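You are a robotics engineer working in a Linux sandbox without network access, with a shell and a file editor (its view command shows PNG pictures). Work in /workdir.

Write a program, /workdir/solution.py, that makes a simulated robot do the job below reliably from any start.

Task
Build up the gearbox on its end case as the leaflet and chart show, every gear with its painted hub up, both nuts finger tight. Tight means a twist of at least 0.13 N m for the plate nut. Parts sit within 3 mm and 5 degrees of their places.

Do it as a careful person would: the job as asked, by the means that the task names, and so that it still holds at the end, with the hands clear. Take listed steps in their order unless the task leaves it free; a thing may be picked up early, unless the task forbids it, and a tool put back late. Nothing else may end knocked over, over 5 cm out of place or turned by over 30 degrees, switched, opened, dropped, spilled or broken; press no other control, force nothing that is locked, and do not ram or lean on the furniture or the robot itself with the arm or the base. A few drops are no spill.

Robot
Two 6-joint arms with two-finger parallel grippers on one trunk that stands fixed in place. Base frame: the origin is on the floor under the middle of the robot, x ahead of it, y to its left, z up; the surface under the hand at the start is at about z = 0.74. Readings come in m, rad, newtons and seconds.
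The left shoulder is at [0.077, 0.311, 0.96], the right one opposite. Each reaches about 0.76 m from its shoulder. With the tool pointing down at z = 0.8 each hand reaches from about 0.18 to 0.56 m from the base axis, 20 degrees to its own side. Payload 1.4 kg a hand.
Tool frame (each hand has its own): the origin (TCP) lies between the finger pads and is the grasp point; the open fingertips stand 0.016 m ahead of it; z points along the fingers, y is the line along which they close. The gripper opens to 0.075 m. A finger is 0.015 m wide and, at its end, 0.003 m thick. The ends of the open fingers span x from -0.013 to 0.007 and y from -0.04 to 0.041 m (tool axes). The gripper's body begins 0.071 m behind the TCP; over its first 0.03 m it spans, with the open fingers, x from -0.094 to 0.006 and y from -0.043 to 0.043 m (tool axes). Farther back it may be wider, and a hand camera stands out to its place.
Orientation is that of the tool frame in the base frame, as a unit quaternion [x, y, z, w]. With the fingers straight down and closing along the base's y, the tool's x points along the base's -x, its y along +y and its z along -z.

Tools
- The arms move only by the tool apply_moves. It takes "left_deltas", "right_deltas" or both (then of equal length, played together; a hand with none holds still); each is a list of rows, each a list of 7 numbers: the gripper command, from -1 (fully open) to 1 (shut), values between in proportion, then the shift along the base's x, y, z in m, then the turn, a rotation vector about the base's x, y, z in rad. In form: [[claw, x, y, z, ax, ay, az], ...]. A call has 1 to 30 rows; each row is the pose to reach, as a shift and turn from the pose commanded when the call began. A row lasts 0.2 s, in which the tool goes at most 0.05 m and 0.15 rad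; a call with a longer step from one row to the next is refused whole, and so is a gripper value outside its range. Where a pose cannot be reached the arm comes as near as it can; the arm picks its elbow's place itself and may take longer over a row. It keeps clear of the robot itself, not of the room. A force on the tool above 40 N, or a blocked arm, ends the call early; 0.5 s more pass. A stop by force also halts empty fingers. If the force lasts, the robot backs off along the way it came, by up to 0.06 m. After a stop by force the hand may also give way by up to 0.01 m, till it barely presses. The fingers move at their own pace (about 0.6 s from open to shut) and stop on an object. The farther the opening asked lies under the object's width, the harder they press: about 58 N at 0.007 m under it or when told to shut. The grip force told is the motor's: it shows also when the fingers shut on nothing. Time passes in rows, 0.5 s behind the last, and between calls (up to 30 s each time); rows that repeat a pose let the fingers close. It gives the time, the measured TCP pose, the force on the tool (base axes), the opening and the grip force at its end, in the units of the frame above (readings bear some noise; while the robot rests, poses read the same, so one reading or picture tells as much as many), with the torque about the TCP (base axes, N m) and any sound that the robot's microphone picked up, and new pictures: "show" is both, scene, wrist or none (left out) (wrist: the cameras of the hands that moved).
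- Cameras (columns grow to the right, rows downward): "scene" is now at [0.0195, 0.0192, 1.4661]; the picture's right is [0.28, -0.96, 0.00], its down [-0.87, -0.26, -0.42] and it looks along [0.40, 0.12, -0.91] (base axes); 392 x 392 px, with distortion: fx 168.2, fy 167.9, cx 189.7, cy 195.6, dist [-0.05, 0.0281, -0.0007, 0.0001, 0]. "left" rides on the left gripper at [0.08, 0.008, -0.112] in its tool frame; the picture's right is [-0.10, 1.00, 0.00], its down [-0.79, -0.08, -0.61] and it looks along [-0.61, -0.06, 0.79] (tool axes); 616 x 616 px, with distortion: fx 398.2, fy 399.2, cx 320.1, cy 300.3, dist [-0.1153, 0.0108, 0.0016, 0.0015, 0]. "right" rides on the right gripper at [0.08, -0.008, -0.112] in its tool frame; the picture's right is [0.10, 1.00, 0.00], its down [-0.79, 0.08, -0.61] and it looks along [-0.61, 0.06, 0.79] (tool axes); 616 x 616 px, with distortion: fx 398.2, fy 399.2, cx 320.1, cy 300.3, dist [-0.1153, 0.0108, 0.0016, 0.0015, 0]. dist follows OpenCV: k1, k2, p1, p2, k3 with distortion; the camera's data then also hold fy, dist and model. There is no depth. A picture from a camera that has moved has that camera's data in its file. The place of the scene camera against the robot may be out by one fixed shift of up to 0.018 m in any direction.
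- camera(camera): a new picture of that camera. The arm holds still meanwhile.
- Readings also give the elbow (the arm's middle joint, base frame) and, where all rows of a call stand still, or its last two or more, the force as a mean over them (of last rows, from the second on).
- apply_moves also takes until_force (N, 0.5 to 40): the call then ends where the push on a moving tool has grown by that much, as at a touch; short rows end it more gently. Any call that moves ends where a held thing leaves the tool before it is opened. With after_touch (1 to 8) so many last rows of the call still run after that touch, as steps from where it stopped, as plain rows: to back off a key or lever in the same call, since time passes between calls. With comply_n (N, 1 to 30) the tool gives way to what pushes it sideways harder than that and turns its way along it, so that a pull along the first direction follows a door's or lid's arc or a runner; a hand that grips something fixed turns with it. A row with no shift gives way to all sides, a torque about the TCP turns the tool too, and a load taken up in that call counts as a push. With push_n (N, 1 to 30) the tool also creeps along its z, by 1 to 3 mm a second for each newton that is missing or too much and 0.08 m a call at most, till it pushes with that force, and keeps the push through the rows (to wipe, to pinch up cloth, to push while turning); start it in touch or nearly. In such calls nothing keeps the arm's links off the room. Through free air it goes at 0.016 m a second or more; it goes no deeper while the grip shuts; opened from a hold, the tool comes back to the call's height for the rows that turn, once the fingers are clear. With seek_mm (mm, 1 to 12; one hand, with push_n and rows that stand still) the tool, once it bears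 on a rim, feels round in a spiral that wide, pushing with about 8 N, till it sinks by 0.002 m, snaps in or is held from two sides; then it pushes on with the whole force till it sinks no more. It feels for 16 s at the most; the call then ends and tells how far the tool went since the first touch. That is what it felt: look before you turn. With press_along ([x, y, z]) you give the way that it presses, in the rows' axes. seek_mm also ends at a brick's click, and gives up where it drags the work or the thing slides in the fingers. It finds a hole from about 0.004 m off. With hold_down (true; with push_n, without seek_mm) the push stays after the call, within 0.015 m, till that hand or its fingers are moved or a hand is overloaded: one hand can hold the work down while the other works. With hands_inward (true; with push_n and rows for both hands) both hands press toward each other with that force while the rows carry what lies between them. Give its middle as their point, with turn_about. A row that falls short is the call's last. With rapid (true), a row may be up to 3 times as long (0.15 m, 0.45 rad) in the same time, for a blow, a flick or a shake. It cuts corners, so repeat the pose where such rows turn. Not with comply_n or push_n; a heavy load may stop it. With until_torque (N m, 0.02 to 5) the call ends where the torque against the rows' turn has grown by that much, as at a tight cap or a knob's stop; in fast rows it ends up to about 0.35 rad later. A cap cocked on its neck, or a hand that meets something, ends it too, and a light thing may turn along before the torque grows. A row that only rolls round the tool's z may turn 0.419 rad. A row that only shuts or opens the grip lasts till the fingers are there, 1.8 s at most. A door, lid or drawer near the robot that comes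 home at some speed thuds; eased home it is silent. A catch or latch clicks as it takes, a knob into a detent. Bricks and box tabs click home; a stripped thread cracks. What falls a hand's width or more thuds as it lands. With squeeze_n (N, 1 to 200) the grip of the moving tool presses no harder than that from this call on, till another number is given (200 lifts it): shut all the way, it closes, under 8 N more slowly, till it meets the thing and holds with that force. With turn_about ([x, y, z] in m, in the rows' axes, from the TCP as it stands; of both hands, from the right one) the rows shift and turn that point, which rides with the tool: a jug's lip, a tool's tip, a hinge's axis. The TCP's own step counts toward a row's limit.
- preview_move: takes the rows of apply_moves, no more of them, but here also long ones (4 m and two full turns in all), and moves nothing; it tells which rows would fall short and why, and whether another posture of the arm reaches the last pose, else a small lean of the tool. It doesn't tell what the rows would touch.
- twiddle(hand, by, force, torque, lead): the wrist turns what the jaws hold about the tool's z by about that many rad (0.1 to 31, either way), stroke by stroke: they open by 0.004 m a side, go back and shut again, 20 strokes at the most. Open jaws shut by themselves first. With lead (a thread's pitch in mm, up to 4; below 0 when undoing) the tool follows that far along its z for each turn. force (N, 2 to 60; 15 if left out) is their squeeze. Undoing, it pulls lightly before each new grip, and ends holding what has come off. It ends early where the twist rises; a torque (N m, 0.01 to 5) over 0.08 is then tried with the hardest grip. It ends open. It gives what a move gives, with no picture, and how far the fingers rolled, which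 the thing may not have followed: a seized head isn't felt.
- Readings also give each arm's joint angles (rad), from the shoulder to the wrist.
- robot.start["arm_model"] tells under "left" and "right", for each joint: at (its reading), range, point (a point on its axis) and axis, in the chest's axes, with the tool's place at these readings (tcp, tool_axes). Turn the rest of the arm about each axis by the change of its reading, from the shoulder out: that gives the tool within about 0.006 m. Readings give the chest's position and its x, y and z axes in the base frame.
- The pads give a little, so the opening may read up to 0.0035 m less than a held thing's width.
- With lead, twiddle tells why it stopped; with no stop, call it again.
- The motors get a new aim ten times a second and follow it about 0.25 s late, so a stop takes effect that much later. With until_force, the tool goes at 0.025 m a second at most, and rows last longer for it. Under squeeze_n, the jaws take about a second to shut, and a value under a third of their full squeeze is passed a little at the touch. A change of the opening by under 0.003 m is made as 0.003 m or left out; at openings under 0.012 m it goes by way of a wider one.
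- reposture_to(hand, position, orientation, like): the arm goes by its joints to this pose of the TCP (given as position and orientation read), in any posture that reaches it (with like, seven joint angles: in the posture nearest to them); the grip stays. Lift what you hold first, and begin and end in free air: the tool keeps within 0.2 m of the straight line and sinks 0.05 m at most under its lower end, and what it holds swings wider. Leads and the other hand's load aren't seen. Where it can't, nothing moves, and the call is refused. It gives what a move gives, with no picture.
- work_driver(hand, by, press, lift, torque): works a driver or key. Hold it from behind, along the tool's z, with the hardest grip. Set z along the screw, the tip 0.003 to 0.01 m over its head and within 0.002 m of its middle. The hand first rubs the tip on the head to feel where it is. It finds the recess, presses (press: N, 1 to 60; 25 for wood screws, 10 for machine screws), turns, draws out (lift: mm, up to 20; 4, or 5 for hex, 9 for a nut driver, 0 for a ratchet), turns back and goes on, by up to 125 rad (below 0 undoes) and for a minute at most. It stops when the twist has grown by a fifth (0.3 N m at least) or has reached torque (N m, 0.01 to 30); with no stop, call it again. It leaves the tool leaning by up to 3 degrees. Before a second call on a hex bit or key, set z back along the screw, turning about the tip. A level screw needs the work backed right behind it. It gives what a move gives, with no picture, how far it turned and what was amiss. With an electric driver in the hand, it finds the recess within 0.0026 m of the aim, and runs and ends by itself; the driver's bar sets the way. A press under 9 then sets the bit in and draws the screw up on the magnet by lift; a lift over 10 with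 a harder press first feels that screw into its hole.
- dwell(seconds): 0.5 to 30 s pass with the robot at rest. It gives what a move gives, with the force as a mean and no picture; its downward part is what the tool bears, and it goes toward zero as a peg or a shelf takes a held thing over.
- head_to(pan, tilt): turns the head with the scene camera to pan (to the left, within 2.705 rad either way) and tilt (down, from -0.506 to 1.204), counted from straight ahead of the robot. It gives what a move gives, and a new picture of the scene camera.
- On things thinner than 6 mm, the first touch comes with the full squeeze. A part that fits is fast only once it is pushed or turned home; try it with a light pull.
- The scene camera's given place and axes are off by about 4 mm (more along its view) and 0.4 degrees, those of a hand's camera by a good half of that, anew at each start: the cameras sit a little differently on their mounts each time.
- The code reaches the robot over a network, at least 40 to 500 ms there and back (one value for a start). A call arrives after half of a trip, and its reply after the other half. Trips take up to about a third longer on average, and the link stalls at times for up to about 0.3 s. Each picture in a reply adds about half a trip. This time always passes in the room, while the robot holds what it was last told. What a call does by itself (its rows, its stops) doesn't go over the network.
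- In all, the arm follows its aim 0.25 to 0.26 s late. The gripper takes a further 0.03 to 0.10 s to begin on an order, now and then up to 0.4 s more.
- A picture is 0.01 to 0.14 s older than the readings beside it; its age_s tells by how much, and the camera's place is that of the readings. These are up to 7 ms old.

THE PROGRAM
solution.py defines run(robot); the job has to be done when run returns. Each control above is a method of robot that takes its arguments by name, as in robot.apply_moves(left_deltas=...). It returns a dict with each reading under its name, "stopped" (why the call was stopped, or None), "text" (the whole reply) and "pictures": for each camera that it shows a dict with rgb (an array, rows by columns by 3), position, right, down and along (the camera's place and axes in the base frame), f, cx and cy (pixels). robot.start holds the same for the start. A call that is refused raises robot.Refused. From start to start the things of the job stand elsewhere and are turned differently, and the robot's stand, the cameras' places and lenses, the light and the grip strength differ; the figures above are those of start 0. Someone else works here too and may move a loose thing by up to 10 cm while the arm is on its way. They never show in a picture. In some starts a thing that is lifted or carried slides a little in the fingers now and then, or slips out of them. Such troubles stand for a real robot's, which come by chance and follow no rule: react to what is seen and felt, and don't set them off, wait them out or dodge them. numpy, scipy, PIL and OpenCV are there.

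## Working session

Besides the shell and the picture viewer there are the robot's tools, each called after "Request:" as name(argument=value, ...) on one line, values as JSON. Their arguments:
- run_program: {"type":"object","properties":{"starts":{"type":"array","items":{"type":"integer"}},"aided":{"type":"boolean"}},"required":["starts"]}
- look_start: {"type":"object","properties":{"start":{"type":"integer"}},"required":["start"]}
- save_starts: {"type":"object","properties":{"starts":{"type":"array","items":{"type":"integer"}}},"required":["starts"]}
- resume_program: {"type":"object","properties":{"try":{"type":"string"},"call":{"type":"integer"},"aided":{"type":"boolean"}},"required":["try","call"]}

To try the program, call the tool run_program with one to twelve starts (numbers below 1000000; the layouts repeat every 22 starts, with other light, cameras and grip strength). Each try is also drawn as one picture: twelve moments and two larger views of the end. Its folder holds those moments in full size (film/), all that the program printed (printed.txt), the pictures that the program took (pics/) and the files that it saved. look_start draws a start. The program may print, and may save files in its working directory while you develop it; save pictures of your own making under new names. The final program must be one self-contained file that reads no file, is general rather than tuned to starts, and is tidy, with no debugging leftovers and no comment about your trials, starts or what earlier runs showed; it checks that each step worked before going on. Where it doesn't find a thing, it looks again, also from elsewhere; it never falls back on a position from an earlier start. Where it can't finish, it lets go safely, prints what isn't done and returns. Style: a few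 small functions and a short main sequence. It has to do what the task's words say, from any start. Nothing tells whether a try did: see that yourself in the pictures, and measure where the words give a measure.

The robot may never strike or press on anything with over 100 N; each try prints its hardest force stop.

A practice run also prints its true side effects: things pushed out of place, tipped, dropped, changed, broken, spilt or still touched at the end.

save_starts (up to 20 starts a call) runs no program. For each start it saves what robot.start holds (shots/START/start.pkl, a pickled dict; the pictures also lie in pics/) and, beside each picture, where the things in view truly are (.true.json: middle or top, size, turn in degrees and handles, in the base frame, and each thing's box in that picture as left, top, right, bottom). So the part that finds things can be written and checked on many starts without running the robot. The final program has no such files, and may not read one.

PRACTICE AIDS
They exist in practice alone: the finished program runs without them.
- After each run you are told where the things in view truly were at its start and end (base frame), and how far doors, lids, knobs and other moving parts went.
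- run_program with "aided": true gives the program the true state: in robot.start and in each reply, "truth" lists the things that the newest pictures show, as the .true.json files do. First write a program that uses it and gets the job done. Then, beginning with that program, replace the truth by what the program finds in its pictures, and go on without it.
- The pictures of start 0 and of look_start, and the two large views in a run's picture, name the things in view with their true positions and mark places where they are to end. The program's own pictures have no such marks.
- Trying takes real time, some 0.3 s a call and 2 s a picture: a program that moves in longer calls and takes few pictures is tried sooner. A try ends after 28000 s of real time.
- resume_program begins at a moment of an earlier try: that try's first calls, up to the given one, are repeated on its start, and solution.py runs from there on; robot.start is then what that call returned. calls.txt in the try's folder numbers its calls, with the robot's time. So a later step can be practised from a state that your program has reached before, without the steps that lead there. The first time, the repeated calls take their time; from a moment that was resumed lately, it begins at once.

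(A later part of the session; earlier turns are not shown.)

Request:
run_program(starts=[120,121,122,123,124,125,126,127,128,129,132,133])

```text
start 120: the program ran to its end; ended at 1556 s after 653 calls; force stops 0; side effects: none; picture: runs/068_start120/film.png
truly, at the start (base frame, m): eighteen tooth gear middle [0.607, 0.442, 0.75], turned 35.0 degrees; forty tooth gear middle [0.559, 0.589, 0.75], turned 62.0 degrees; twenty-three tooth gear middle [0.384, 0.624, 0.75], turned 105.0 degrees; spacer sleeve middle [0.484, -0.079, 0.745], turned 91.0 degrees; twenty-three tooth gear middle [0.417, 0.401, 0.75], turned 0.0 degrees; thirty-five tooth gear middle [0.31, 0.502, 0.75], turned 29.0 degrees; spacer sleeve middle [0.344, -0.159, 0.745], turned 153.0 degrees; spacer sleeve middle [0.587, -0.194, 0.745], turned -15.0 degrees; twenty-seven tooth gear middle [0.31, 0.613, 0.75], turned 6.0 degrees; thirty-one tooth gear middle [0.423, 0.529, 0.75], turned -100.0 degrees; spacer sleeve middle [0.463, -0.215, 0.745], turned 5.0 degrees; synchro hub middle [0.519, 0.062, 0.745], turned 66.0 degrees; thirty-one tooth gear middle [0.568, 0.356, 0.75], turned 164.0 degrees; twenty-seven tooth gear middle [0.273, 0.292, 0.75], turned 165.0 degrees; sealed bearing middle [0.529, -0.196, 0.746], turned -84.0 degrees; sealed bearing middle [0.262, -0.291, 0.746], turned 131.0 degrees
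truly, at the end (base frame, m): eighteen tooth gear middle [0.4, 0.239, 0.78], turned 34.0 degrees; forty tooth gear middle [0.4, 0.181, 0.78], turned 40.0 degrees; twenty-three tooth gear middle [0.365, 0.259, 0.78], turned 46.0 degrees; synchro hub middle [0.4, 0.181, 0.855], turned -50.0 degrees; twenty-three tooth gear middle [0.4, 0.239, 0.81], turned -17.0 degrees; thirty-five tooth gear middle [0.4, 0.181, 0.81], turned -7.0 degrees; twenty-seven tooth gear middle [0.4, 0.238, 0.84], turned -78.0 degrees; thirty-one tooth gear middle [0.4, 0.181, 0.84], turned -135.0 degrees; thirty-one tooth gear middle [0.4, 0.239, 0.87], turned 146.0 degrees; twenty-seven tooth gear middle [0.4, 0.181, 0.87], turned -151.0 degrees; sealed bearing middle [0.4, 0.181, 0.886], turned -42.0 degrees; sealed bearing middle [0.4, 0.239, 0.886], turned -75.0 degrees; bearing plate middle [0.4, 0.209, 0.888], turned 90.0 degrees; plate nut middle [0.4, 0.302, 0.899], turned 41.0 degrees; plate nut middle [0.4, 0.118, 0.899], turned -129.0 degrees
Trying again: the green gear is not where it seemed to be
Trying again: the brass hub cannot be brought to its place in this hold
built 20 t 1555.5

start 121: the program ran to its end; ended at 2926 s after 977 calls; force stops 0; side effects: none; picture: runs/068_start121/film.png
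truly, at the start (base frame, m): eighteen tooth gear middle [0.688, 0.265, 0.75], turned -57.0 degrees; forty tooth gear middle [0.587, 0.542, 0.75], turned 110.0 degrees; twenty-three tooth gear middle [0.542, 0.388, 0.75], turned 175.0 degrees; spacer sleeve middle [0.717, -0.272, 0.745], turned -143.0 degrees; synchro hub middle [0.467, -0.399, 0.745], turned -83.0 degrees; twenty-three tooth gear middle [0.377, 0.277, 0.75], turned -166.0 degrees; thirty-five tooth gear middle [0.447, 0.371, 0.75], turned 94.0 degrees; spacer sleeve middle [0.356, -0.265, 0.745], turned -33.0 degrees; spacer sleeve middle [0.554, -0.418, 0.745], turned -81.0 degrees; twenty-seven tooth gear middle [0.44, 0.495, 0.75], turned 68.0 degrees; thirty-one tooth gear middle [0.596, 0.258, 0.75], turned -103.0 degrees; spacer sleeve middle [0.718, -0.21, 0.745], turned 89.0 degrees; synchro hub middle [0.38, 0.099, 0.745], turned 170.0 degrees; thirty-one tooth gear middle [0.668, 0.087, 0.75], turned -52.0 degrees; twenty-seven tooth gear middle [0.484, 0.276, 0.75], turned 166.0 degrees; sealed bearing middle [0.626, -0.139, 0.746], turned -108.0 degrees
truly, at the end (base frame, m): eighteen tooth gear middle [0.5, 0.089, 0.78], turned -57.0 degrees; forty tooth gear middle [0.5, 0.031, 0.78], turned 84.0 degrees; twenty-three tooth gear middle [0.465, 0.109, 0.78], turned 146.0 degrees; spacer sleeve middle [0.5, 0.089, 0.825], turned -74.0 degrees; synchro hub middle [0.5, 0.03, 0.795], turned -60.0 degrees; twenty-three tooth gear middle [0.5, 0.089, 0.81], turned -167.0 degrees; thirty-five tooth gear middle [0.5, 0.031, 0.81], turned 80.0 degrees; spacer sleeve middle [0.5, 0.089, 0.795], turned 14.0 degrees; twenty-seven tooth gear middle [0.5, 0.089, 0.84], turned 16.0 degrees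; thirty-one tooth gear middle [0.5, 0.031, 0.84], turned -105.0 degrees; spacer sleeve middle [0.718, -0.21, 0.745], turned 89.0 degrees; synchro hub middle [0.407, 0.058, 0.75], turned -49.0 degrees; thirty-one tooth gear middle [0.668, 0.087, 0.75], turned -52.0 degrees; twenty-seven tooth gear middle [0.484, 0.276, 0.75], turned 166.0 degrees; sealed bearing middle [0.626, -0.139, 0.746], turned -108.0 degrees; sealed bearing middle [0.458, -0.257, 0.746], turned 148.0 degrees
  ! 67 stopped in row 8 (left hand): the held thing left the tool; the commanded pose is now the 
Trying again: the brass hub slipped out
Trying again: the brass hub cannot be brought to its place in this hold
Trying again: the brass hub is not where it seemed to be
Trying again: the brass hub is not where it seemed to be
Trying again: the brass hub is not where it seemed to be
Trying again: the brass hub is not where it seemed to be
Trying again: the brass hub is not where it seemed to be
Trying again: the brass hub is not where it seemed to be
Trying again: the brass hub is not where it seemed to be
Trying again: the brass hub is not where it seemed to be
Trying again: the brass hub is not where it seemed to be
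Trying again: the brass hub is not where it seemed to be
STUCK the brass hub cannot be brought to its place
built 11 t 2925.8

start 122: the program ran to its end; ended at 1604 s after 645 calls; force stops 0; side effects: none; picture: runs/068_start122/film.png
truly, at the start (base frame, m): eighteen tooth gear middle [0.677, 0.44, 0.75], turned 159.0 degrees; forty tooth gear middle [0.6, 0.575, 0.75], turned -150.0 degrees; twenty-three tooth gear middle [0.498, 0.594, 0.75], turned -15.0 degrees; spacer sleeve middle [0.34, 0.027, 0.745], turned -87.0 degrees; synchro hub middle [0.397, -0.037, 0.745], turned 171.0 degrees; twenty-three tooth gear middle [0.39, 0.318, 0.75], turned -128.0 degrees; thirty-five tooth gear middle [0.386, 0.425, 0.75], turned 40.0 degrees; spacer sleeve middle [0.489, -0.348, 0.745], turned -17.0 degrees; spacer sleeve middle [0.526, -0.269, 0.745], turned 68.0 degrees; twenty-seven tooth gear middle [0.415, 0.596, 0.75], turned 105.0 degrees; thirty-one tooth gear middle [0.513, 0.457, 0.75], turned 102.0 degrees; spacer sleeve middle [0.356, -0.313, 0.745], turned 142.0 degrees; synchro hub middle [0.599, -0.182, 0.745], turned -156.0 degrees; thirty-one tooth gear middle [0.658, 0.302, 0.75], turned 116.0 degrees; twenty-seven tooth gear middle [0.509, 0.367, 0.75], turned -171.0 degrees; sealed bearing middle [0.526, -0.036, 0.746], turned -170.0 degrees
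truly, at the end (base frame, m): eighteen tooth gear middle [0.5, 0.189, 0.78], turned 129.0 degrees; forty tooth gear middle [0.5, 0.131, 0.78], turned -169.0 degrees; twenty-three tooth gear middle [0.465, 0.209, 0.78], turned -56.0 degrees; synchro hub middle [0.5, 0.131, 0.795], turned 142.0 degrees; twenty-three tooth gear middle [0.5, 0.189, 0.81], turned -146.0 degrees; thirty-five tooth gear middle [0.5, 0.131, 0.81], turned 18.0 degrees; twenty-seven tooth gear middle [0.5, 0.131, 0.87], turned 42.0 degrees; thirty-one tooth gear middle [0.5, 0.131, 0.84], turned 76.0 degrees; synchro hub middle [0.5, 0.131, 0.855], turned -122.0 degrees; thirty-one tooth gear middle [0.5, 0.189, 0.87], turned 102.0 degrees; twenty-seven tooth gear middle [0.5, 0.189, 0.84], turned 150.0 degrees; sealed bearing middle [0.5, 0.131, 0.886], turned -154.0 degrees; sealed bearing middle [0.5, 0.189, 0.886], turned -112.0 degrees; bearing plate middle [0.5, 0.16, 0.888], turned 90.0 degrees; plate nut middle [0.5, 0.068, 0.899], turned -67.0 degrees; plate nut middle [0.5, 0.252, 0.899], turned 74.0 degrees
built 20 t 1604.3

start 123: the program ran to its end; ended at 1705 s after 684 calls; force stops 0; side effects: none; picture: runs/068_start123/film.png
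truly, at the start (base frame, m): eighteen tooth gear middle [0.597, 0.535, 0.75], turned -107.0 degrees; forty tooth gear middle [0.666, 0.66, 0.75], turned -90.0 degrees; twenty-three tooth gear middle [0.466, 0.604, 0.75], turned 62.0 degrees; spacer sleeve middle [0.388, -0.125, 0.745], turned 126.0 degrees; synchro hub middle [0.628, 0.141, 0.745], turned -100.0 degrees; twenty-three tooth gear middle [0.351, 0.324, 0.75], turned 3.0 degrees; thirty-five tooth gear middle [0.386, 0.498, 0.75], turned -79.0 degrees; spacer sleeve middle [0.386, -0.181, 0.745], turned -59.0 degrees; spacer sleeve middle [0.553, -0.184, 0.745], turned 146.0 degrees; twenty-seven tooth gear middle [0.364, 0.615, 0.75], turned 64.0 degrees; thirty-one tooth gear middle [0.509, 0.511, 0.75], turned 85.0 degrees; spacer sleeve middle [0.587, -0.241, 0.745], turned -65.0 degrees; synchro hub middle [0.509, -0.084, 0.745], turned -81.0 degrees; thirty-one tooth gear middle [0.637, 0.287, 0.75], turned -107.0 degrees; twenty-seven tooth gear middle [0.541, 0.424, 0.75], turned 168.0 degrees; sealed bearing middle [0.446, -0.208, 0.746], turned 175.0 degrees
truly, at the end (base frame, m): eighteen tooth gear middle [0.5, 0.239, 0.78], turned -145.0 degrees; forty tooth gear middle [0.5, 0.181, 0.78], turned -121.0 degrees; twenty-three tooth gear middle [0.464, 0.26, 0.78], turned 29.0 degrees; synchro hub middle [0.5, 0.181, 0.855], turned 164.0 degrees; twenty-three tooth gear middle [0.5, 0.239, 0.81], turned -12.0 degrees; thirty-five tooth gear middle [0.5, 0.181, 0.81], turned -108.0 degrees; twenty-seven tooth gear middle [0.5, 0.239, 0.84], turned -18.0 degrees; thirty-one tooth gear middle [0.5, 0.181, 0.84], turned 53.0 degrees; synchro hub middle [0.5, 0.181, 0.795], turned -103.0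 degrees; thirty-one tooth gear middle [0.5, 0.239, 0.87], turned -91.0 degrees; twenty-seven tooth gear middle [0.5, 0.181, 0.87], turned 138.0 degrees; sealed bearing middle [0.5, 0.239, 0.886], turned -144.0 degrees; sealed bearing middle [0.5, 0.181, 0.886], turned -9.0 degrees; bearing plate middle [0.5, 0.21, 0.888], turned -90.0 degrees; plate nut middle [0.5, 0.118, 0.899], turned 141.0 degrees; plate nut middle [0.5, 0.302, 0.899], turned 80.0 degrees
  ! 198 stopped in row 6 (left hand): the held thing left the tool; the commanded pose is now the 
Trying again: the green gear slipped out
  ! 528 stopped in row 23 (right hand): the held thing left the tool; the commanded pose is now th
Trying again: the nut slipped out
built 20 t 1705.0

start 124: the program ran to its end; ended at 1945 s after 694 calls; force stops 0; side effects: none; picture: runs/068_start124/film.png
truly, at the start (base frame, m): eighteen tooth gear middle [0.714, 0.285, 0.75], turned 37.0 degrees; forty tooth gear middle [0.642, 0.503, 0.75], turned -93.0 degrees; twenty-three tooth gear middle [0.513, 0.491, 0.75], turned -81.0 degrees; spacer sleeve middle [0.357, 0.096, 0.745], turned 117.0 degrees; synchro hub middle [0.641, -0.197, 0.745], turned -115.0 degrees; twenty-three tooth gear middle [0.382, 0.28, 0.75], turned 19.0 degrees; thirty-five tooth gear middle [0.392, 0.398, 0.75], turned -64.0 degrees; spacer sleeve middle [0.434, -0.137, 0.745], turned 130.0 degrees; spacer sleeve middle [0.617, -0.019, 0.745], turned -125.0 degrees; twenty-seven tooth gear middle [0.441, 0.498, 0.75], turned 88.0 degrees; thirty-one tooth gear middle [0.493, 0.397, 0.75], turned 95.0 degrees; spacer sleeve middle [0.345, -0.107, 0.745], turned 76.0 degrees; synchro hub middle [0.353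, 0.002, 0.745], turned 42.0 degrees; thirty-one tooth gear middle [0.664, 0.141, 0.75], turned 150.0 degrees; twenty-seven tooth gear middle [0.551, 0.308, 0.75], turned 138.0 degrees; sealed bearing middle [0.527, -0.44, 0.746], turned 159.0 degrees
truly, at the end (base frame, m): eighteen tooth gear middle [0.5, 0.139, 0.78], turned 13.0 degrees; forty tooth gear middle [0.5, 0.081, 0.78], turned -101.0 degrees; twenty-three tooth gear middle [0.465, 0.159, 0.78], turned -109.0 degrees; synchro hub middle [0.5, 0.081, 0.855], turned -84.0 degrees; twenty-three tooth gear middle [0.5, 0.139, 0.81], turned 19.0 degrees; thirty-five tooth gear middle [0.5, 0.081, 0.81], turned -77.0 degrees; twenty-seven tooth gear middle [0.5, 0.139, 0.84], turned 36.0 degrees; thirty-one tooth gear middle [0.5, 0.081, 0.84], turned 77.0 degrees; spacer sleeve middle [0.5, 0.139, 0.795], turned 126.0 degrees; synchro hub middle [0.5, 0.08, 0.795], turned 12.0 degrees; thirty-one tooth gear middle [0.5, 0.139, 0.87], turned 161.0 degrees; twenty-seven tooth gear middle [0.5, 0.081, 0.87], turned 114.0 degrees; sealed bearing middle [0.5, 0.08, 0.886], turned -129.0 degrees; sealed bearing middle [0.5, 0.139, 0.886], turned 175.0 degrees; bearing plate middle [0.5, 0.109, 0.888], turned 90.0 degrees; plate nut middle [0.5, 0.018, 0.899], turned 7.0 degrees
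Trying again: the brass hub cannot be brought to its place in this hold
Trying again: the bearing cannot be brought to its place in this hold
  ! 351 stopped in row 6 (left hand): the held thing left the tool; the commanded pose is now the 
Trying again: the plate slipped out
built 20 t 1945.0

start 125: the program ran to its end; ended at 1641 s after 639 calls; force stops 0; side effects: none; picture: runs/068_start125/film.png
truly, at the start (base frame, m): eighteen tooth gear middle [0.548, 0.486, 0.75], turned 29.0 degrees; forty tooth gear middle [0.526, 0.64, 0.75], turned 20.0 degrees; twenty-three tooth gear middle [0.4, 0.579, 0.75], turned -46.0 degrees; spacer sleeve middle [0.239, 0.19, 0.745], turned 25.0 degrees; synchro hub middle [0.418, -0.247, 0.745], turned 81.0 degrees; twenty-three tooth gear middle [0.271, 0.315, 0.75], turned 145.0 degrees; thirty-five tooth gear middle [0.305, 0.519, 0.75], turned 150.0 degrees; spacer sleeve middle [0.618, -0.051, 0.745], turned -52.0 degrees; spacer sleeve middle [0.355, -0.177, 0.745], turned -161.0 degrees; twenty-seven tooth gear middle [0.288, 0.657, 0.75], turned -101.0 degrees; thirty-one tooth gear middle [0.421, 0.489, 0.75], turned 106.0 degrees; spacer sleeve middle [0.296, -0.047, 0.745], turned -122.0 degrees; synchro hub middle [0.559, 0.158, 0.745], turned -73.0 degrees; thirty-one tooth gear middle [0.52, 0.262, 0.75], turned -131.0 degrees; twenty-seven tooth gear middle [0.468, 0.383, 0.75], turned -106.0 degrees; sealed bearing middle [0.291, -0.253, 0.746], turned -45.0 degrees
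truly, at the end (base frame, m): eighteen tooth gear middle [0.4, 0.239, 0.78], turned 10.0 degrees; forty tooth gear middle [0.4, 0.181, 0.78], turned -13.0 degrees; twenty-three tooth gear middle [0.364, 0.259, 0.78], turned -106.0 degrees; synchro hub middle [0.4, 0.181, 0.855], turned 154.0 degrees; twenty-three tooth gear middle [0.4, 0.239, 0.81], turned 70.0 degrees; thirty-five tooth gear middle [0.4, 0.181, 0.81], turned 95.0 degrees; twenty-seven tooth gear middle [0.4, 0.239, 0.84], turned 167.0 degrees; thirty-one tooth gear middle [0.4, 0.181, 0.84], turned 72.0 degrees; thirty-one tooth gear middle [0.4, 0.239, 0.87], turned -100.0 degrees; twenty-seven tooth gear middle [0.4, 0.181, 0.87], turned -138.0 degrees; sealed bearing middle [0.4, 0.239, 0.886], turned -11.0 degrees; sealed bearing middle [0.4, 0.181, 0.886], turned 97.0 degrees; bearing plate middle [0.4, 0.209, 0.888], turned 89.0 degrees; plate nut middle [0.4, 0.118, 0.899], turned -9.0 degrees; plate nut middle [0.4, 0.302, 0.899], turned 18.0 degrees
Trying again: the yellow gear is not where it seemed to be
Trying again: the brass hub cannot be brought to its place in this hold
Trying again: the nut cannot be brought to its place in this hold
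built 20 t 1641.2

start 126: the program ran to its end; ended at 1727 s after 699 calls; force stops 0; side effects: none; picture: runs/068_start126/film.png
truly, at the start (base frame, m): eighteen tooth gear middle [0.59, 0.435, 0.75], turned -164.0 degrees; forty tooth gear middle [0.54, 0.696, 0.75], turned 106.0 degrees; twenty-three tooth gear middle [0.415, 0.53, 0.75], turned -46.0 degrees; spacer sleeve middle [0.389, -0.283, 0.745], turned -34.0 degrees; synchro hub middle [0.616, 0.088, 0.745], turned 7.0 degrees; twenty-three tooth gear middle [0.376, 0.407, 0.75], turned -2.0 degrees; thirty-five tooth gear middle [0.319, 0.485, 0.75], turned -6.0 degrees; spacer sleeve middle [0.226, -0.045, 0.745], turned 67.0 degrees; spacer sleeve middle [0.382, -0.092, 0.745], turned -175.0 degrees; thirty-one tooth gear middle [0.499, 0.503, 0.75], turned 106.0 degrees; spacer sleeve middle [0.553, -0.031, 0.745], turned 101.0 degrees; synchro hub middle [0.435, -0.189, 0.745], turned 67.0 degrees; thirty-one tooth gear middle [0.54, 0.308, 0.75], turned -57.0 degrees; twenty-seven tooth gear middle [0.466, 0.411, 0.75], turned 175.0 degrees; sealed bearing middle [0.255, -0.242, 0.746], turned 40.0 degrees; sealed bearing middle [0.564, -0.153, 0.746], turned -55.0 degrees
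truly, at the end (base frame, m): eighteen tooth gear middle [0.4, 0.239, 0.78], turned -167.0 degrees; forty tooth gear middle [0.4, 0.181, 0.78], turned 71.0 degrees; twenty-three tooth gear middle [0.364, 0.26, 0.78], turned -108.0 degrees; twenty-three tooth gear middle [0.4, 0.239, 0.81], turned -25.0 degrees; thirty-five tooth gear middle [0.4, 0.181, 0.81], turned -48.0 degrees; twenty-seven tooth gear middle [0.4, 0.181, 0.87], turned 27.0 degrees; thirty-one tooth gear middle [0.4, 0.181, 0.84], turned 74.0 degrees; synchro hub middle [0.4, 0.181, 0.855], turned 56.0 degrees; thirty-one tooth gear middle [0.4, 0.239, 0.87], turned -46.0 degrees; twenty-seven tooth gear middle [0.4, 0.239, 0.84], turned 126.0 degrees; sealed bearing middle [0.4, 0.239, 0.886], turned -163.0 degrees; sealed bearing middle [0.4, 0.181, 0.886], turned -19.0 degrees; bearing plate middle [0.4, 0.21, 0.888], turned 90.0 degrees; plate nut middle [0.4, 0.302, 0.899], turned -161.0 degrees; plate nut middle [0.4, 0.118, 0.899], turned -65.0 degrees
Trying again: the white gear is not where it seemed to be
  ! 285 stopped in row 9 (right hand): the held thing left the tool; the commanded pose is now the
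Trying again: the bearing slipped out
  ! 518 stopped in row 22 (right hand): the held thing left the tool; the commanded pose is now th
Trying again: the nut slipped out
built 20 t 1727.0

start 127: the program ran to its end; ended at 1695 s after 674 calls; force stops 0; side effects: none; picture: runs/068_start127/film.png
truly, at the start (base frame, m): eighteen tooth gear middle [0.575, 0.537, 0.75], turned -24.0 degrees; forty tooth gear middle [0.567, 0.678, 0.75], turned -105.0 degrees; twenty-three tooth gear middle [0.451, 0.639, 0.75], turned -52.0 degrees; spacer sleeve middle [0.56, -0.085, 0.745], turned -105.0 degrees; synchro hub middle [0.357, -0.117, 0.745], turned -104.0 degrees; twenty-three tooth gear middle [0.298, 0.396, 0.75], turned -171.0 degrees; thirty-five tooth gear middle [0.345, 0.484, 0.75], turned 21.0 degrees; spacer sleeve middle [0.416, -0.198, 0.745], turned 11.0 degrees; spacer sleeve middle [0.671, -0.147, 0.745], turned -130.0 degrees; twenty-seven tooth gear middle [0.353, 0.619, 0.75], turned 68.0 degrees; spacer sleeve middle [0.561, -0.303, 0.745], turned 89.0 degrees; synchro hub middle [0.465, -0.106, 0.745], turned 110.0 degrees; thirty-one tooth gear middle [0.587, 0.192, 0.75], turned -159.0 degrees; twenty-seven tooth gear middle [0.499, 0.451, 0.75], turned -174.0 degrees; sealed bearing middle [0.624, -0.065, 0.746], turned -108.0 degrees; sealed bearing middle [0.612, 0.024, 0.746], turned 139.0 degrees
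truly, at the end (base frame, m): eighteen tooth gear middle [0.45, 0.239, 0.78], turned -55.0 degrees; forty tooth gear middle [0.45, 0.181, 0.78], turned -136.0 degrees; twenty-three tooth gear middle [0.414, 0.259, 0.78], turned -91.0 degrees; twenty-three tooth gear middle [0.45, 0.239, 0.81], turned 136.0 degrees; thirty-five tooth gear middle [0.45, 0.181, 0.81], turned -6.0 degrees; twenty-seven tooth gear middle [0.45, 0.239, 0.84], turned -11.0 degrees; thirty-one tooth gear middle [0.45, 0.239, 0.87], turned -12.0 degrees; synchro hub middle [0.45, 0.181, 0.855], turned 100.0 degrees; thirty-one tooth gear middle [0.45, 0.181, 0.84], turned -133.0 degrees; twenty-seven tooth gear middle [0.45, 0.181, 0.87], turned 150.0 degrees; sealed bearing middle [0.45, 0.239, 0.886], turned -69.0 degrees; sealed bearing middle [0.45, 0.181, 0.886], turned 147.0 degrees; bearing plate middle [0.45, 0.21, 0.888], turned -90.0 degrees; plate nut middle [0.45, 0.302, 0.899], turned 137.0 degrees; plate nut middle [0.45, 0.118, 0.899], turned -4.0 degrees
  ! 160 stopped in row 7 (left hand): the held thing left the tool; the commanded pose is now the 
Trying again: the blue gear slipped out
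  ! 308 stopped in row 10 (right hand): the held thing left the tool; the commanded pose is now th
Trying again: the plate slipped out
  ! 337 stopped in row 5 (left hand): the held thing left the tool; the commanded pose is now the 
Trying again: the plate slipped out
built 20 t 1695.0

start 128: the program ran to its end; ended at 1746 s after 699 calls; force stops 0; side effects: none; picture: runs/068_start128/film.png
truly, at the start (base frame, m): eighteen tooth gear middle [0.59, 0.433, 0.75], turned -26.0 degrees; forty tooth gear middle [0.605, 0.581, 0.75], turned -48.0 degrees; twenty-three tooth gear middle [0.478, 0.558, 0.75], turned 110.0 degrees; spacer sleeve middle [0.348, -0.048, 0.745], turned 43.0 degrees; synchro hub middle [0.404, -0.197, 0.745], turned 14.0 degrees; twenty-three tooth gear middle [0.392, 0.339, 0.75], turned -150.0 degrees; thirty-five tooth gear middle [0.391, 0.439, 0.75], turned -153.0 degrees; spacer sleeve middle [0.687, 0.058, 0.745], turned 80.0 degrees; spacer sleeve middle [0.543, -0.166, 0.745], turned -167.0 degrees; twenty-seven tooth gear middle [0.376, 0.582, 0.75], turned 81.0 degrees; thirty-one tooth gear middle [0.493, 0.469, 0.75], turned 86.0 degrees; spacer sleeve middle [0.358, -0.128, 0.745], turned -76.0 degrees; synchro hub middle [0.311, 0.085, 0.745], turned 55.0 degrees; thirty-one tooth gear middle [0.687, 0.204, 0.75], turned 74.0 degrees; twenty-seven tooth gear middle [0.501, 0.384, 0.75], turned 164.0 degrees; sealed bearing middle [0.654, -0.057, 0.746], turned -9.0 degrees
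truly, at the end (base frame, m): eighteen tooth gear middle [0.5, 0.188, 0.78], turned -56.0 degrees; forty tooth gear middle [0.5, 0.131, 0.78], turned -75.0 degrees; twenty-three tooth gear middle [0.465, 0.209, 0.78], turned 74.0 degrees; synchro hub middle [0.5, 0.131, 0.855], turned 10.0 degrees; twenty-three tooth gear middle [0.5, 0.189, 0.81], turned -168.0 degrees; thirty-five tooth gear middle [0.5, 0.131, 0.81], turned -170.0 degrees; twenty-seven tooth gear middle [0.5, 0.189, 0.84], turned 11.0 degrees; thirty-one tooth gear middle [0.5, 0.131, 0.84], turned 55.0 degrees; synchro hub middle [0.5, 0.131, 0.795], turned 23.0 degrees; thirty-one tooth gear middle [0.5, 0.189, 0.87], turned 76.0 degrees; twenty-seven tooth gear middle [0.5, 0.131, 0.87], turned 131.0 degrees; sealed bearing middle [0.5, 0.131, 0.886], turned 31.0 degrees; sealed bearing middle [0.5, 0.189, 0.886], turned 107.0 degrees; bearing plate middle [0.501, 0.159, 0.888], turned 90.0 degrees; plate nut middle [0.5, 0.068, 0.899], turned 100.0 degrees; plate nut middle [0.5, 0.252, 0.899], turned 13.0 degrees
Trying again: the left arm has no free way
Trying again: the left arm has no free way
  ! 507 ["left hand out of reach, approached as far as the arm can: row 1 (row 1: the arm can't ta
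  ! 532 stopped in row 9 (left hand): the held thing left the tool; the commanded pose is now the 
Trying again: the nut slipped out
  ! 681 ["left hand out of reach, approached as far as the arm can: row 1 (row 1: the arm can't ta
  ! 695 ["left hand out of reach, approached as far as the arm can: row 1 (row 1: the arm can't ta
built 20 t 1745.4

start 129: the program ran to its end; ended at 1576 s after 639 calls; force stops 0; side effects: none; picture: runs/068_start129/film.png
truly, at the start (base frame, m): eighteen tooth gear middle [0.524, 0.38, 0.75], turned -89.0 degrees; forty tooth gear middle [0.507, 0.71, 0.75], turned 48.0 degrees; twenty-three tooth gear middle [0.396, 0.602, 0.75], turned -66.0 degrees; spacer sleeve middle [0.523, -0.068, 0.745], turned 99.0 degrees; synchro hub middle [0.584, -0.175, 0.745], turned 110.0 degrees; twenty-three tooth gear middle [0.304, 0.401, 0.75], turned -11.0 degrees; thirty-five tooth gear middle [0.291, 0.492, 0.75], turned 34.0 degrees; spacer sleeve middle [0.585, -0.336, 0.745], turned -15.0 degrees; spacer sleeve middle [0.25, -0.267, 0.745], turned 133.0 degrees; twenty-seven tooth gear middle [0.303, 0.597, 0.75], turned 81.0 degrees; thirty-one tooth gear middle [0.425, 0.495, 0.75], turned 103.0 degrees; spacer sleeve middle [0.516, -0.014, 0.745], turned -86.0 degrees; synchro hub middle [0.566, 0.092, 0.745], turned 4.0 degrees; thirty-one tooth gear middle [0.552, 0.307, 0.75], turned -8.0 degrees; twenty-seven tooth gear middle [0.439, 0.399, 0.75], turned -176.0 degrees; sealed bearing middle [0.33, -0.128, 0.746], turned -148.0 degrees
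truly, at the end (base frame, m): eighteen tooth gear middle [0.4, 0.239, 0.78], turned -104.0 degrees; forty tooth gear middle [0.4, 0.181, 0.78], turned 20.0 degrees; twenty-three tooth gear middle [0.364, 0.259, 0.78], turned -105.0 degrees; synchro hub middle [0.4, 0.181, 0.855], turned 103.0 degrees; twenty-three tooth gear middle [0.4, 0.239, 0.81], turned -51.0 degrees; thirty-five tooth gear middle [0.4, 0.181, 0.81], turned -8.0 degrees; twenty-seven tooth gear middle [0.4, 0.239, 0.84], turned -1.0 degrees; thirty-one tooth gear middle [0.4, 0.181, 0.84], turned 74.0 degrees; thirty-one tooth gear middle [0.4, 0.239, 0.87], turned -11.0 degrees; twenty-seven tooth gear middle [0.4, 0.181, 0.87], turned 151.0 degrees; sealed bearing middle [0.4, 0.181, 0.886], turned -110.0 degrees; sealed bearing middle [0.4, 0.239, 0.886], turned 59.0 degrees; bearing plate middle [0.4, 0.21, 0.888], turned -90.0 degrees; plate nut middle [0.4, 0.302, 0.899], turned 78.0 degrees; plate nut middle [0.4, 0.118, 0.899], turned -65.0 degrees
Trying again: the brass hub cannot be brought to its place in this hold
built 20 t 1576.4

start 132: the program ran to its end; ended at 1711 s after 640 calls; force stops 0; side effects: none; picture: runs/068_start132/film.png
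truly, at the start (base frame, m): eighteen tooth gear middle [0.594, 0.49, 0.75], turned -88.0 degrees; forty tooth gear middle [0.47, 0.716, 0.75], turned -24.0 degrees; twenty-three tooth gear middle [0.406, 0.601, 0.75], turned -47.0 degrees; spacer sleeve middle [0.394, -0.055, 0.745], turned -145.0 degrees; synchro hub middle [0.575, -0.233, 0.745], turned -58.0 degrees; twenty-three tooth gear middle [0.26, 0.323, 0.75], turned 103.0 degrees; thirty-five tooth gear middle [0.306, 0.508, 0.75], turned 41.0 degrees; spacer sleeve middle [0.267, -0.258, 0.745], turned 68.0 degrees; spacer sleeve middle [0.394, -0.133, 0.745], turned 134.0 degrees; twenty-seven tooth gear middle [0.291, 0.631, 0.75], turned 57.0 degrees; thirty-one tooth gear middle [0.414, 0.49, 0.75], turned 100.0 degrees; spacer sleeve middle [0.258, 0.039, 0.745], turned 49.0 degrees; synchro hub middle [0.26, -0.166, 0.745], turned -34.0 degrees; thirty-one tooth gear middle [0.566, 0.388, 0.75], turned 22.0 degrees; twenty-seven tooth gear middle [0.436, 0.395, 0.75], turned 158.0 degrees; sealed bearing middle [0.361, -0.214, 0.746], turned -64.0 degrees
truly, at the end (base frame, m): eighteen tooth gear middle [0.4, 0.239, 0.78], turned 171.0 degrees; forty tooth gear middle [0.4, 0.181, 0.78], turned -65.0 degrees; twenty-three tooth gear middle [0.365, 0.259, 0.78], turned -88.0 degrees; synchro hub middle [0.4, 0.181, 0.855], turned -11.0 degrees; twenty-three tooth gear middle [0.4, 0.238, 0.81], turned 146.0 degrees; thirty-five tooth gear middle [0.4, 0.181, 0.81], turned 12.0 degrees; twenty-seven tooth gear middle [0.4, 0.239, 0.84], turned -23.0 degrees; thirty-one tooth gear middle [0.4, 0.181, 0.84], turned 75.0 degrees; thirty-one tooth gear middle [0.4, 0.239, 0.87], turned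 2.0 degrees; twenty-seven tooth gear middle [0.4, 0.181, 0.87], turned 124.0 degrees; sealed bearing middle [0.4, 0.181, 0.886], turned -47.0 degrees; sealed bearing middle [0.4, 0.239, 0.886], turned -42.0 degrees; bearing plate middle [0.4, 0.209, 0.888], turned 90.0 degrees; plate nut middle [0.4, 0.302, 0.899], turned -49.0 degrees; plate nut middle [0.4, 0.118, 0.899], turned 47.0 degrees
  ! 108 stopped in row 5 (left hand): the held thing left the tool; the commanded pose is now the 
Trying again: the yellow gear slipped out
built 20 t 1711.0

start 133: the program ran to its end; ended at 1836 s after 751 calls; force stops 0; side effects: none; picture: runs/068_start133/film.png
truly, at the start (base frame, m): forty tooth gear middle [0.624, 0.552, 0.75], turned -16.0 degrees; twenty-three tooth gear middle [0.475, 0.555, 0.75], turned 100.0 degrees; spacer sleeve middle [0.714, -0.192, 0.745], turned 141.0 degrees; synchro hub middle [0.494, -0.241, 0.745], turned 75.0 degrees; twenty-three tooth gear middle [0.369, 0.268, 0.75], turned 17.0 degrees; thirty-five tooth gear middle [0.373, 0.4, 0.75], turned 39.0 degrees; spacer sleeve middle [0.376, -0.207, 0.745], turned -38.0 degrees; spacer sleeve middle [0.569, -0.254, 0.745], turned -171.0 degrees; twenty-seven tooth gear middle [0.387, 0.526, 0.75], turned -144.0 degrees; thirty-one tooth gear middle [0.479, 0.413, 0.75], turned 104.0 degrees; spacer sleeve middle [0.594, -0.148, 0.745], turned 4.0 degrees; synchro hub middle [0.424, -0.426, 0.745], turned 41.0 degrees; thirty-one tooth gear middle [0.592, 0.335, 0.75], turned 85.0 degrees; twenty-seven tooth gear middle [0.5, 0.327, 0.75], turned 175.0 degrees; sealed bearing middle [0.358, -0.088, 0.746], turned 63.0 degrees; sealed bearing middle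 [0.565, -0.431, 0.746], turned -31.0 degrees
truly, at the end (base frame, m): eighteen tooth gear middle [0.5, 0.139, 0.78], turned -56.0 degrees; forty tooth gear middle [0.5, 0.081, 0.78], turned -27.0 degrees; twenty-three tooth gear middle [0.464, 0.159, 0.78], turned 61.0 degrees; synchro hub middle [0.5, 0.081, 0.795], turned 124.0 degrees; twenty-three tooth gear middle [0.5, 0.139, 0.81], turned 25.0 degrees; thirty-five tooth gear middle [0.5, 0.081, 0.81], turned 32.0 degrees; spacer sleeve middle [0.5, 0.139, 0.795], turned 8.0 degrees; twenty-seven tooth gear middle [0.5, 0.081, 0.87], turned 164.0 degrees; thirty-one tooth gear middle [0.5, 0.081, 0.84], turned 92.0 degrees; synchro hub middle [0.5, 0.081, 0.855], turned 70.0 degrees; thirty-one tooth gear middle [0.5, 0.139, 0.87], turned 68.0 degrees; twenty-seven tooth gear middle [0.5, 0.139, 0.84], turned 135.0 degrees; sealed bearing middle [0.5, 0.081, 0.886], turned 92.0 degrees; sealed bearing middle [0.5, 0.139, 0.886], turned 40.0 degrees; bearing plate middle [0.5, 0.11, 0.888], turned 90.0 degrees; plate nut middle [0.5, 0.202, 0.899], turned 67.0 degrees
  ! 41 stopped in row 7 (left hand): the held thing left the tool; the commanded pose is now the 
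Trying again: the red gear slipped out
Trying again: the brass hub cannot be brought to its place in this hold
Trying again: the sleeve cannot be brought to its place in this hold
Trying again: the brass hub cannot be brought to its place in this hold
built 20 t 1835.6
```

```bash
cd /workdir && grep -n "brass hub" runs/068_start121/log.txt | head -60 | cut -c1-170; ls runs/068_start121 | tr '\n' ' '
```

```text
33:#    found brass hub 0.92 [ 477.3 -395.   740. ]
34:#    found brass hub 0.88 [387.1 102.7 740. ]
130:#   > brass hub left True cost 1.4 [ 25.  -31.1] [387.1 102.7]
134:#    see 0.97 brass hub [-0.1 -0.  -0.2 -0.  -0.   0. ]
144:# Trying again: the brass hub slipped out
161:#    found brass hub 0.56 [414.6  63.6 740. ]
162:#   > brass hub right True cost 1.8 [ 30.  -12.8] [ 477.3 -395. ]
170:#    see 0.92 brass hub [ 0.5 -0.1 -0.5 -0.  -0.   0. ]
182:# Trying again: the brass hub cannot be brought to its place in this hold
183:#    stand brass hub [373.1 -26.9 757. ] [25.1 41.1]
190:#   > brass hub left True cost 1.6 [ 35.  -45.9] [374.4 -24.4]
198:#    see 0.94 brass hub [-0.3 -1.2  0.1 -0.  -0.   0. ]
476:#   > brass hub right True cost 1.2 [35.   0.7] [414.6  63.6]
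485:# Trying again: the brass hub is not where it seemed to be
496:#    found brass hub 0.35 [414.2  63.8 740. ]
497:#   > brass hub right True cost 1.1 [35.   0.8] [414.2  63.8]
506:# Trying again: the brass hub is not where it seemed to be
517:#    found brass hub 0.22 [414.1  63.7 740. ]
535:#    found brass hub 0.25 [414.7  64.1 740. ]
575:#    found brass hub 0.27 [414.7  63.3 740. ]
576:#   > brass hub right False cost 0.8 [40.   0.7] [414.7  63.3]
583:# Trying again: the brass hub is not where it seemed to be
594:#    found brass hub 0.15 [414.1  63.6 740. ]
612:#    found brass hub 0.17 [402.3  65.5 740. ]
652:#    found brass hub 0.18 [414.7  63.2 740. ]
653:#   > brass hub right False cost 0.8 [40.   0.7] [414.7  63.2]
660:# Trying again: the brass hub is not where it seemed to be
671:#    found brass hub 0.14 [404.8  56.  740. ]
689:#    found brass hub 0.16 [402.4  62.  740. ]
729:#    found brass hub 0.15 [402.3  62.  740. ]
730:#   > brass hub right True cost 0.8 [30.   9.1] [402.3  62. ]
737:# Trying again: the brass hub is not where it seemed to be
748:#    found brass hub 0.14 [416.2  52.2 740. ]
766:#    found brass hub 0.13 [407.   74.1 740. ]
806:#    found brass hub 0.12 [406.9  74.1 740. ]
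807:#   > brass hub left True cost 1.1 [25.  -3.1] [406.9  74.1]
812:# Trying again: the brass hub is not where it seemed to be
827:#    found brass hub 0.15 [416.2  52.2 740. ]
845:#    found brass hub 0.13 [416.2  52.1 740. ]
885:#    found brass hub 0.11 [415.5  63.1 740. ]
886:#   > brass hub left False cost 1.1 [35.  -3.7] [415.5  63.1]
891:# Trying again: the brass hub is not where it seemed to be
906:#    found brass hub 0.12 [408.8  52.1 740. ]
924:#    found brass hub 0.12 [408.8  52.1 740. ]
964:#    found brass hub 0.11 [408.7  52.1 740. ]
965:#   > brass hub left False cost 0.4 [35.   2.1] [408.7  52.1]
970:# Trying again: the brass hub is not where it seemed to be
981:#    found brass hub 0.09 [402.1  62.4 740. ]
995:#    found brass hub 0.10 [402.1  62.4 740. ]
1035:#    found brass hub 0.10 [402.1  62.4 740. ]
1036:#   > brass hub right False cost 0.3 [30.   9.1] [402.1  62.4]
1043:# Trying again: the brass hub is not where it seemed to be
1054:#    found brass hub 0.09 [417.2  79.7 740. ]
1072:#    found brass hub 0.09 [417.2  79.7 740. ]
1112:#    found brass hub 0.08 [407.   74.2 740. ]
1121:#    found brass hub 0.04 [416.7 -57.4 740. ]
1131:#    found brass hub 0.08 [415.3  64.6 740. ]
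1169:#    found brass hub 0.08 [406.9  74.2 740. ]
1178:#    found brass hub 0.04 [416.8 -57.2 740. ]
1188:#    found brass hub 0.08 [415.3  64.5 740. ]
calls.txt film film.png k020_state.pkl k021_see.pkl k029_over.pkl k034_after.pkl k035_state.pkl k036_see.pkl k042_over.pkl k047_after.pkl k048_state.pkl k049_see.pkl k055_over.pkl k060_after.pkl k061_state.pkl k062_see.pkl k077_look.pkl k081_see.pkl k087_over.pkl k096_see.pkl k102_over.pkl k107_after.pkl k108_state.pkl k112_see.pkl k125_see.pkl k131_over.pkl k136_after.pkl k137_state.pkl k138_see.pkl k144_over.pkl k149_after.pkl k150_state.pkl k151_see.pkl k157_over.pkl k162_after.pkl k163_state.pkl k167_see.pkl k173_over.pkl k174_over.pkl k179_after.pkl k180_state.pkl k181_see.pkl k194_see.pkl k200_over.pkl k205_after.pkl k206_state.pkl k207_see.pkl k213_over.pkl k219_after.pkl k220_state.pkl k221_see.pkl k227_over.pkl k232_after.pkl k233_state.pkl k237_see.pkl k242_look.pkl k246_see.pkl k251_look.pkl k260_look.pkl k276_look.pkl k279_see.pkl k284_look.pkl k293_look.pkl k309_look.pkl k312_see.pkl k317_look.pkl k326_look.pkl k342_look.pkl k345_see.pkl k350_look.pkl k359_look.pkl k375_look.pkl k376_see.pkl k384_look.pkl k393_look.pkl k409_look.pkl k410_see.pkl k418_look.pkl k427_look.pkl k443_look.pkl k444_see.pkl k449_look.pkl k455_look.pkl k471_look.pkl k474_see.pkl k479_look.pkl k488_look.pkl k504_look.pkl k508_look.pkl k511_look.pkl k525_look.pkl k529_look.pkl k532_look.pkl k546_look.pkl k550_look.pkl k553_look.pkl k567_look.pkl k571_look.pkl k574_look.pkl k588_look.pkl k592_look.pkl k595_look.pkl k609_look.pkl k613_look.pkl k616_look.pkl k630_look.pkl k634_look.pkl k637_look.pkl k651_look.pkl k655_look.pkl k658_look.pkl k672_look.pkl k676_look.pkl k679_look.pkl k693_look.pkl k697_look.pkl k700_look.pkl k714_look.pkl k715_see.pkl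 k723_look.pkl k732_look.pkl k748_look.pkl k750_look.pkl k758_look.pkl k774_look.pkl k782_look.pkl k785_look.pkl k801_look.pkl k803_look.pkl k806_look.pkl k822_look.pkl k824_look.pkl k833_look.pkl k849_look.pkl k851_look.pkl k859_look.pkl k875_look.pkl k883_look.pkl k886_look.pkl k902_look.pkl k904_look.pkl k907_look.pkl k923_look.pkl k925_look.pkl k934_look.pkl k950_look.pkl k952_look.pkl k960_look.pkl k976_look.pkl k976_state.pkl log.txt map.pkl pics printed.txt solution.py 
```

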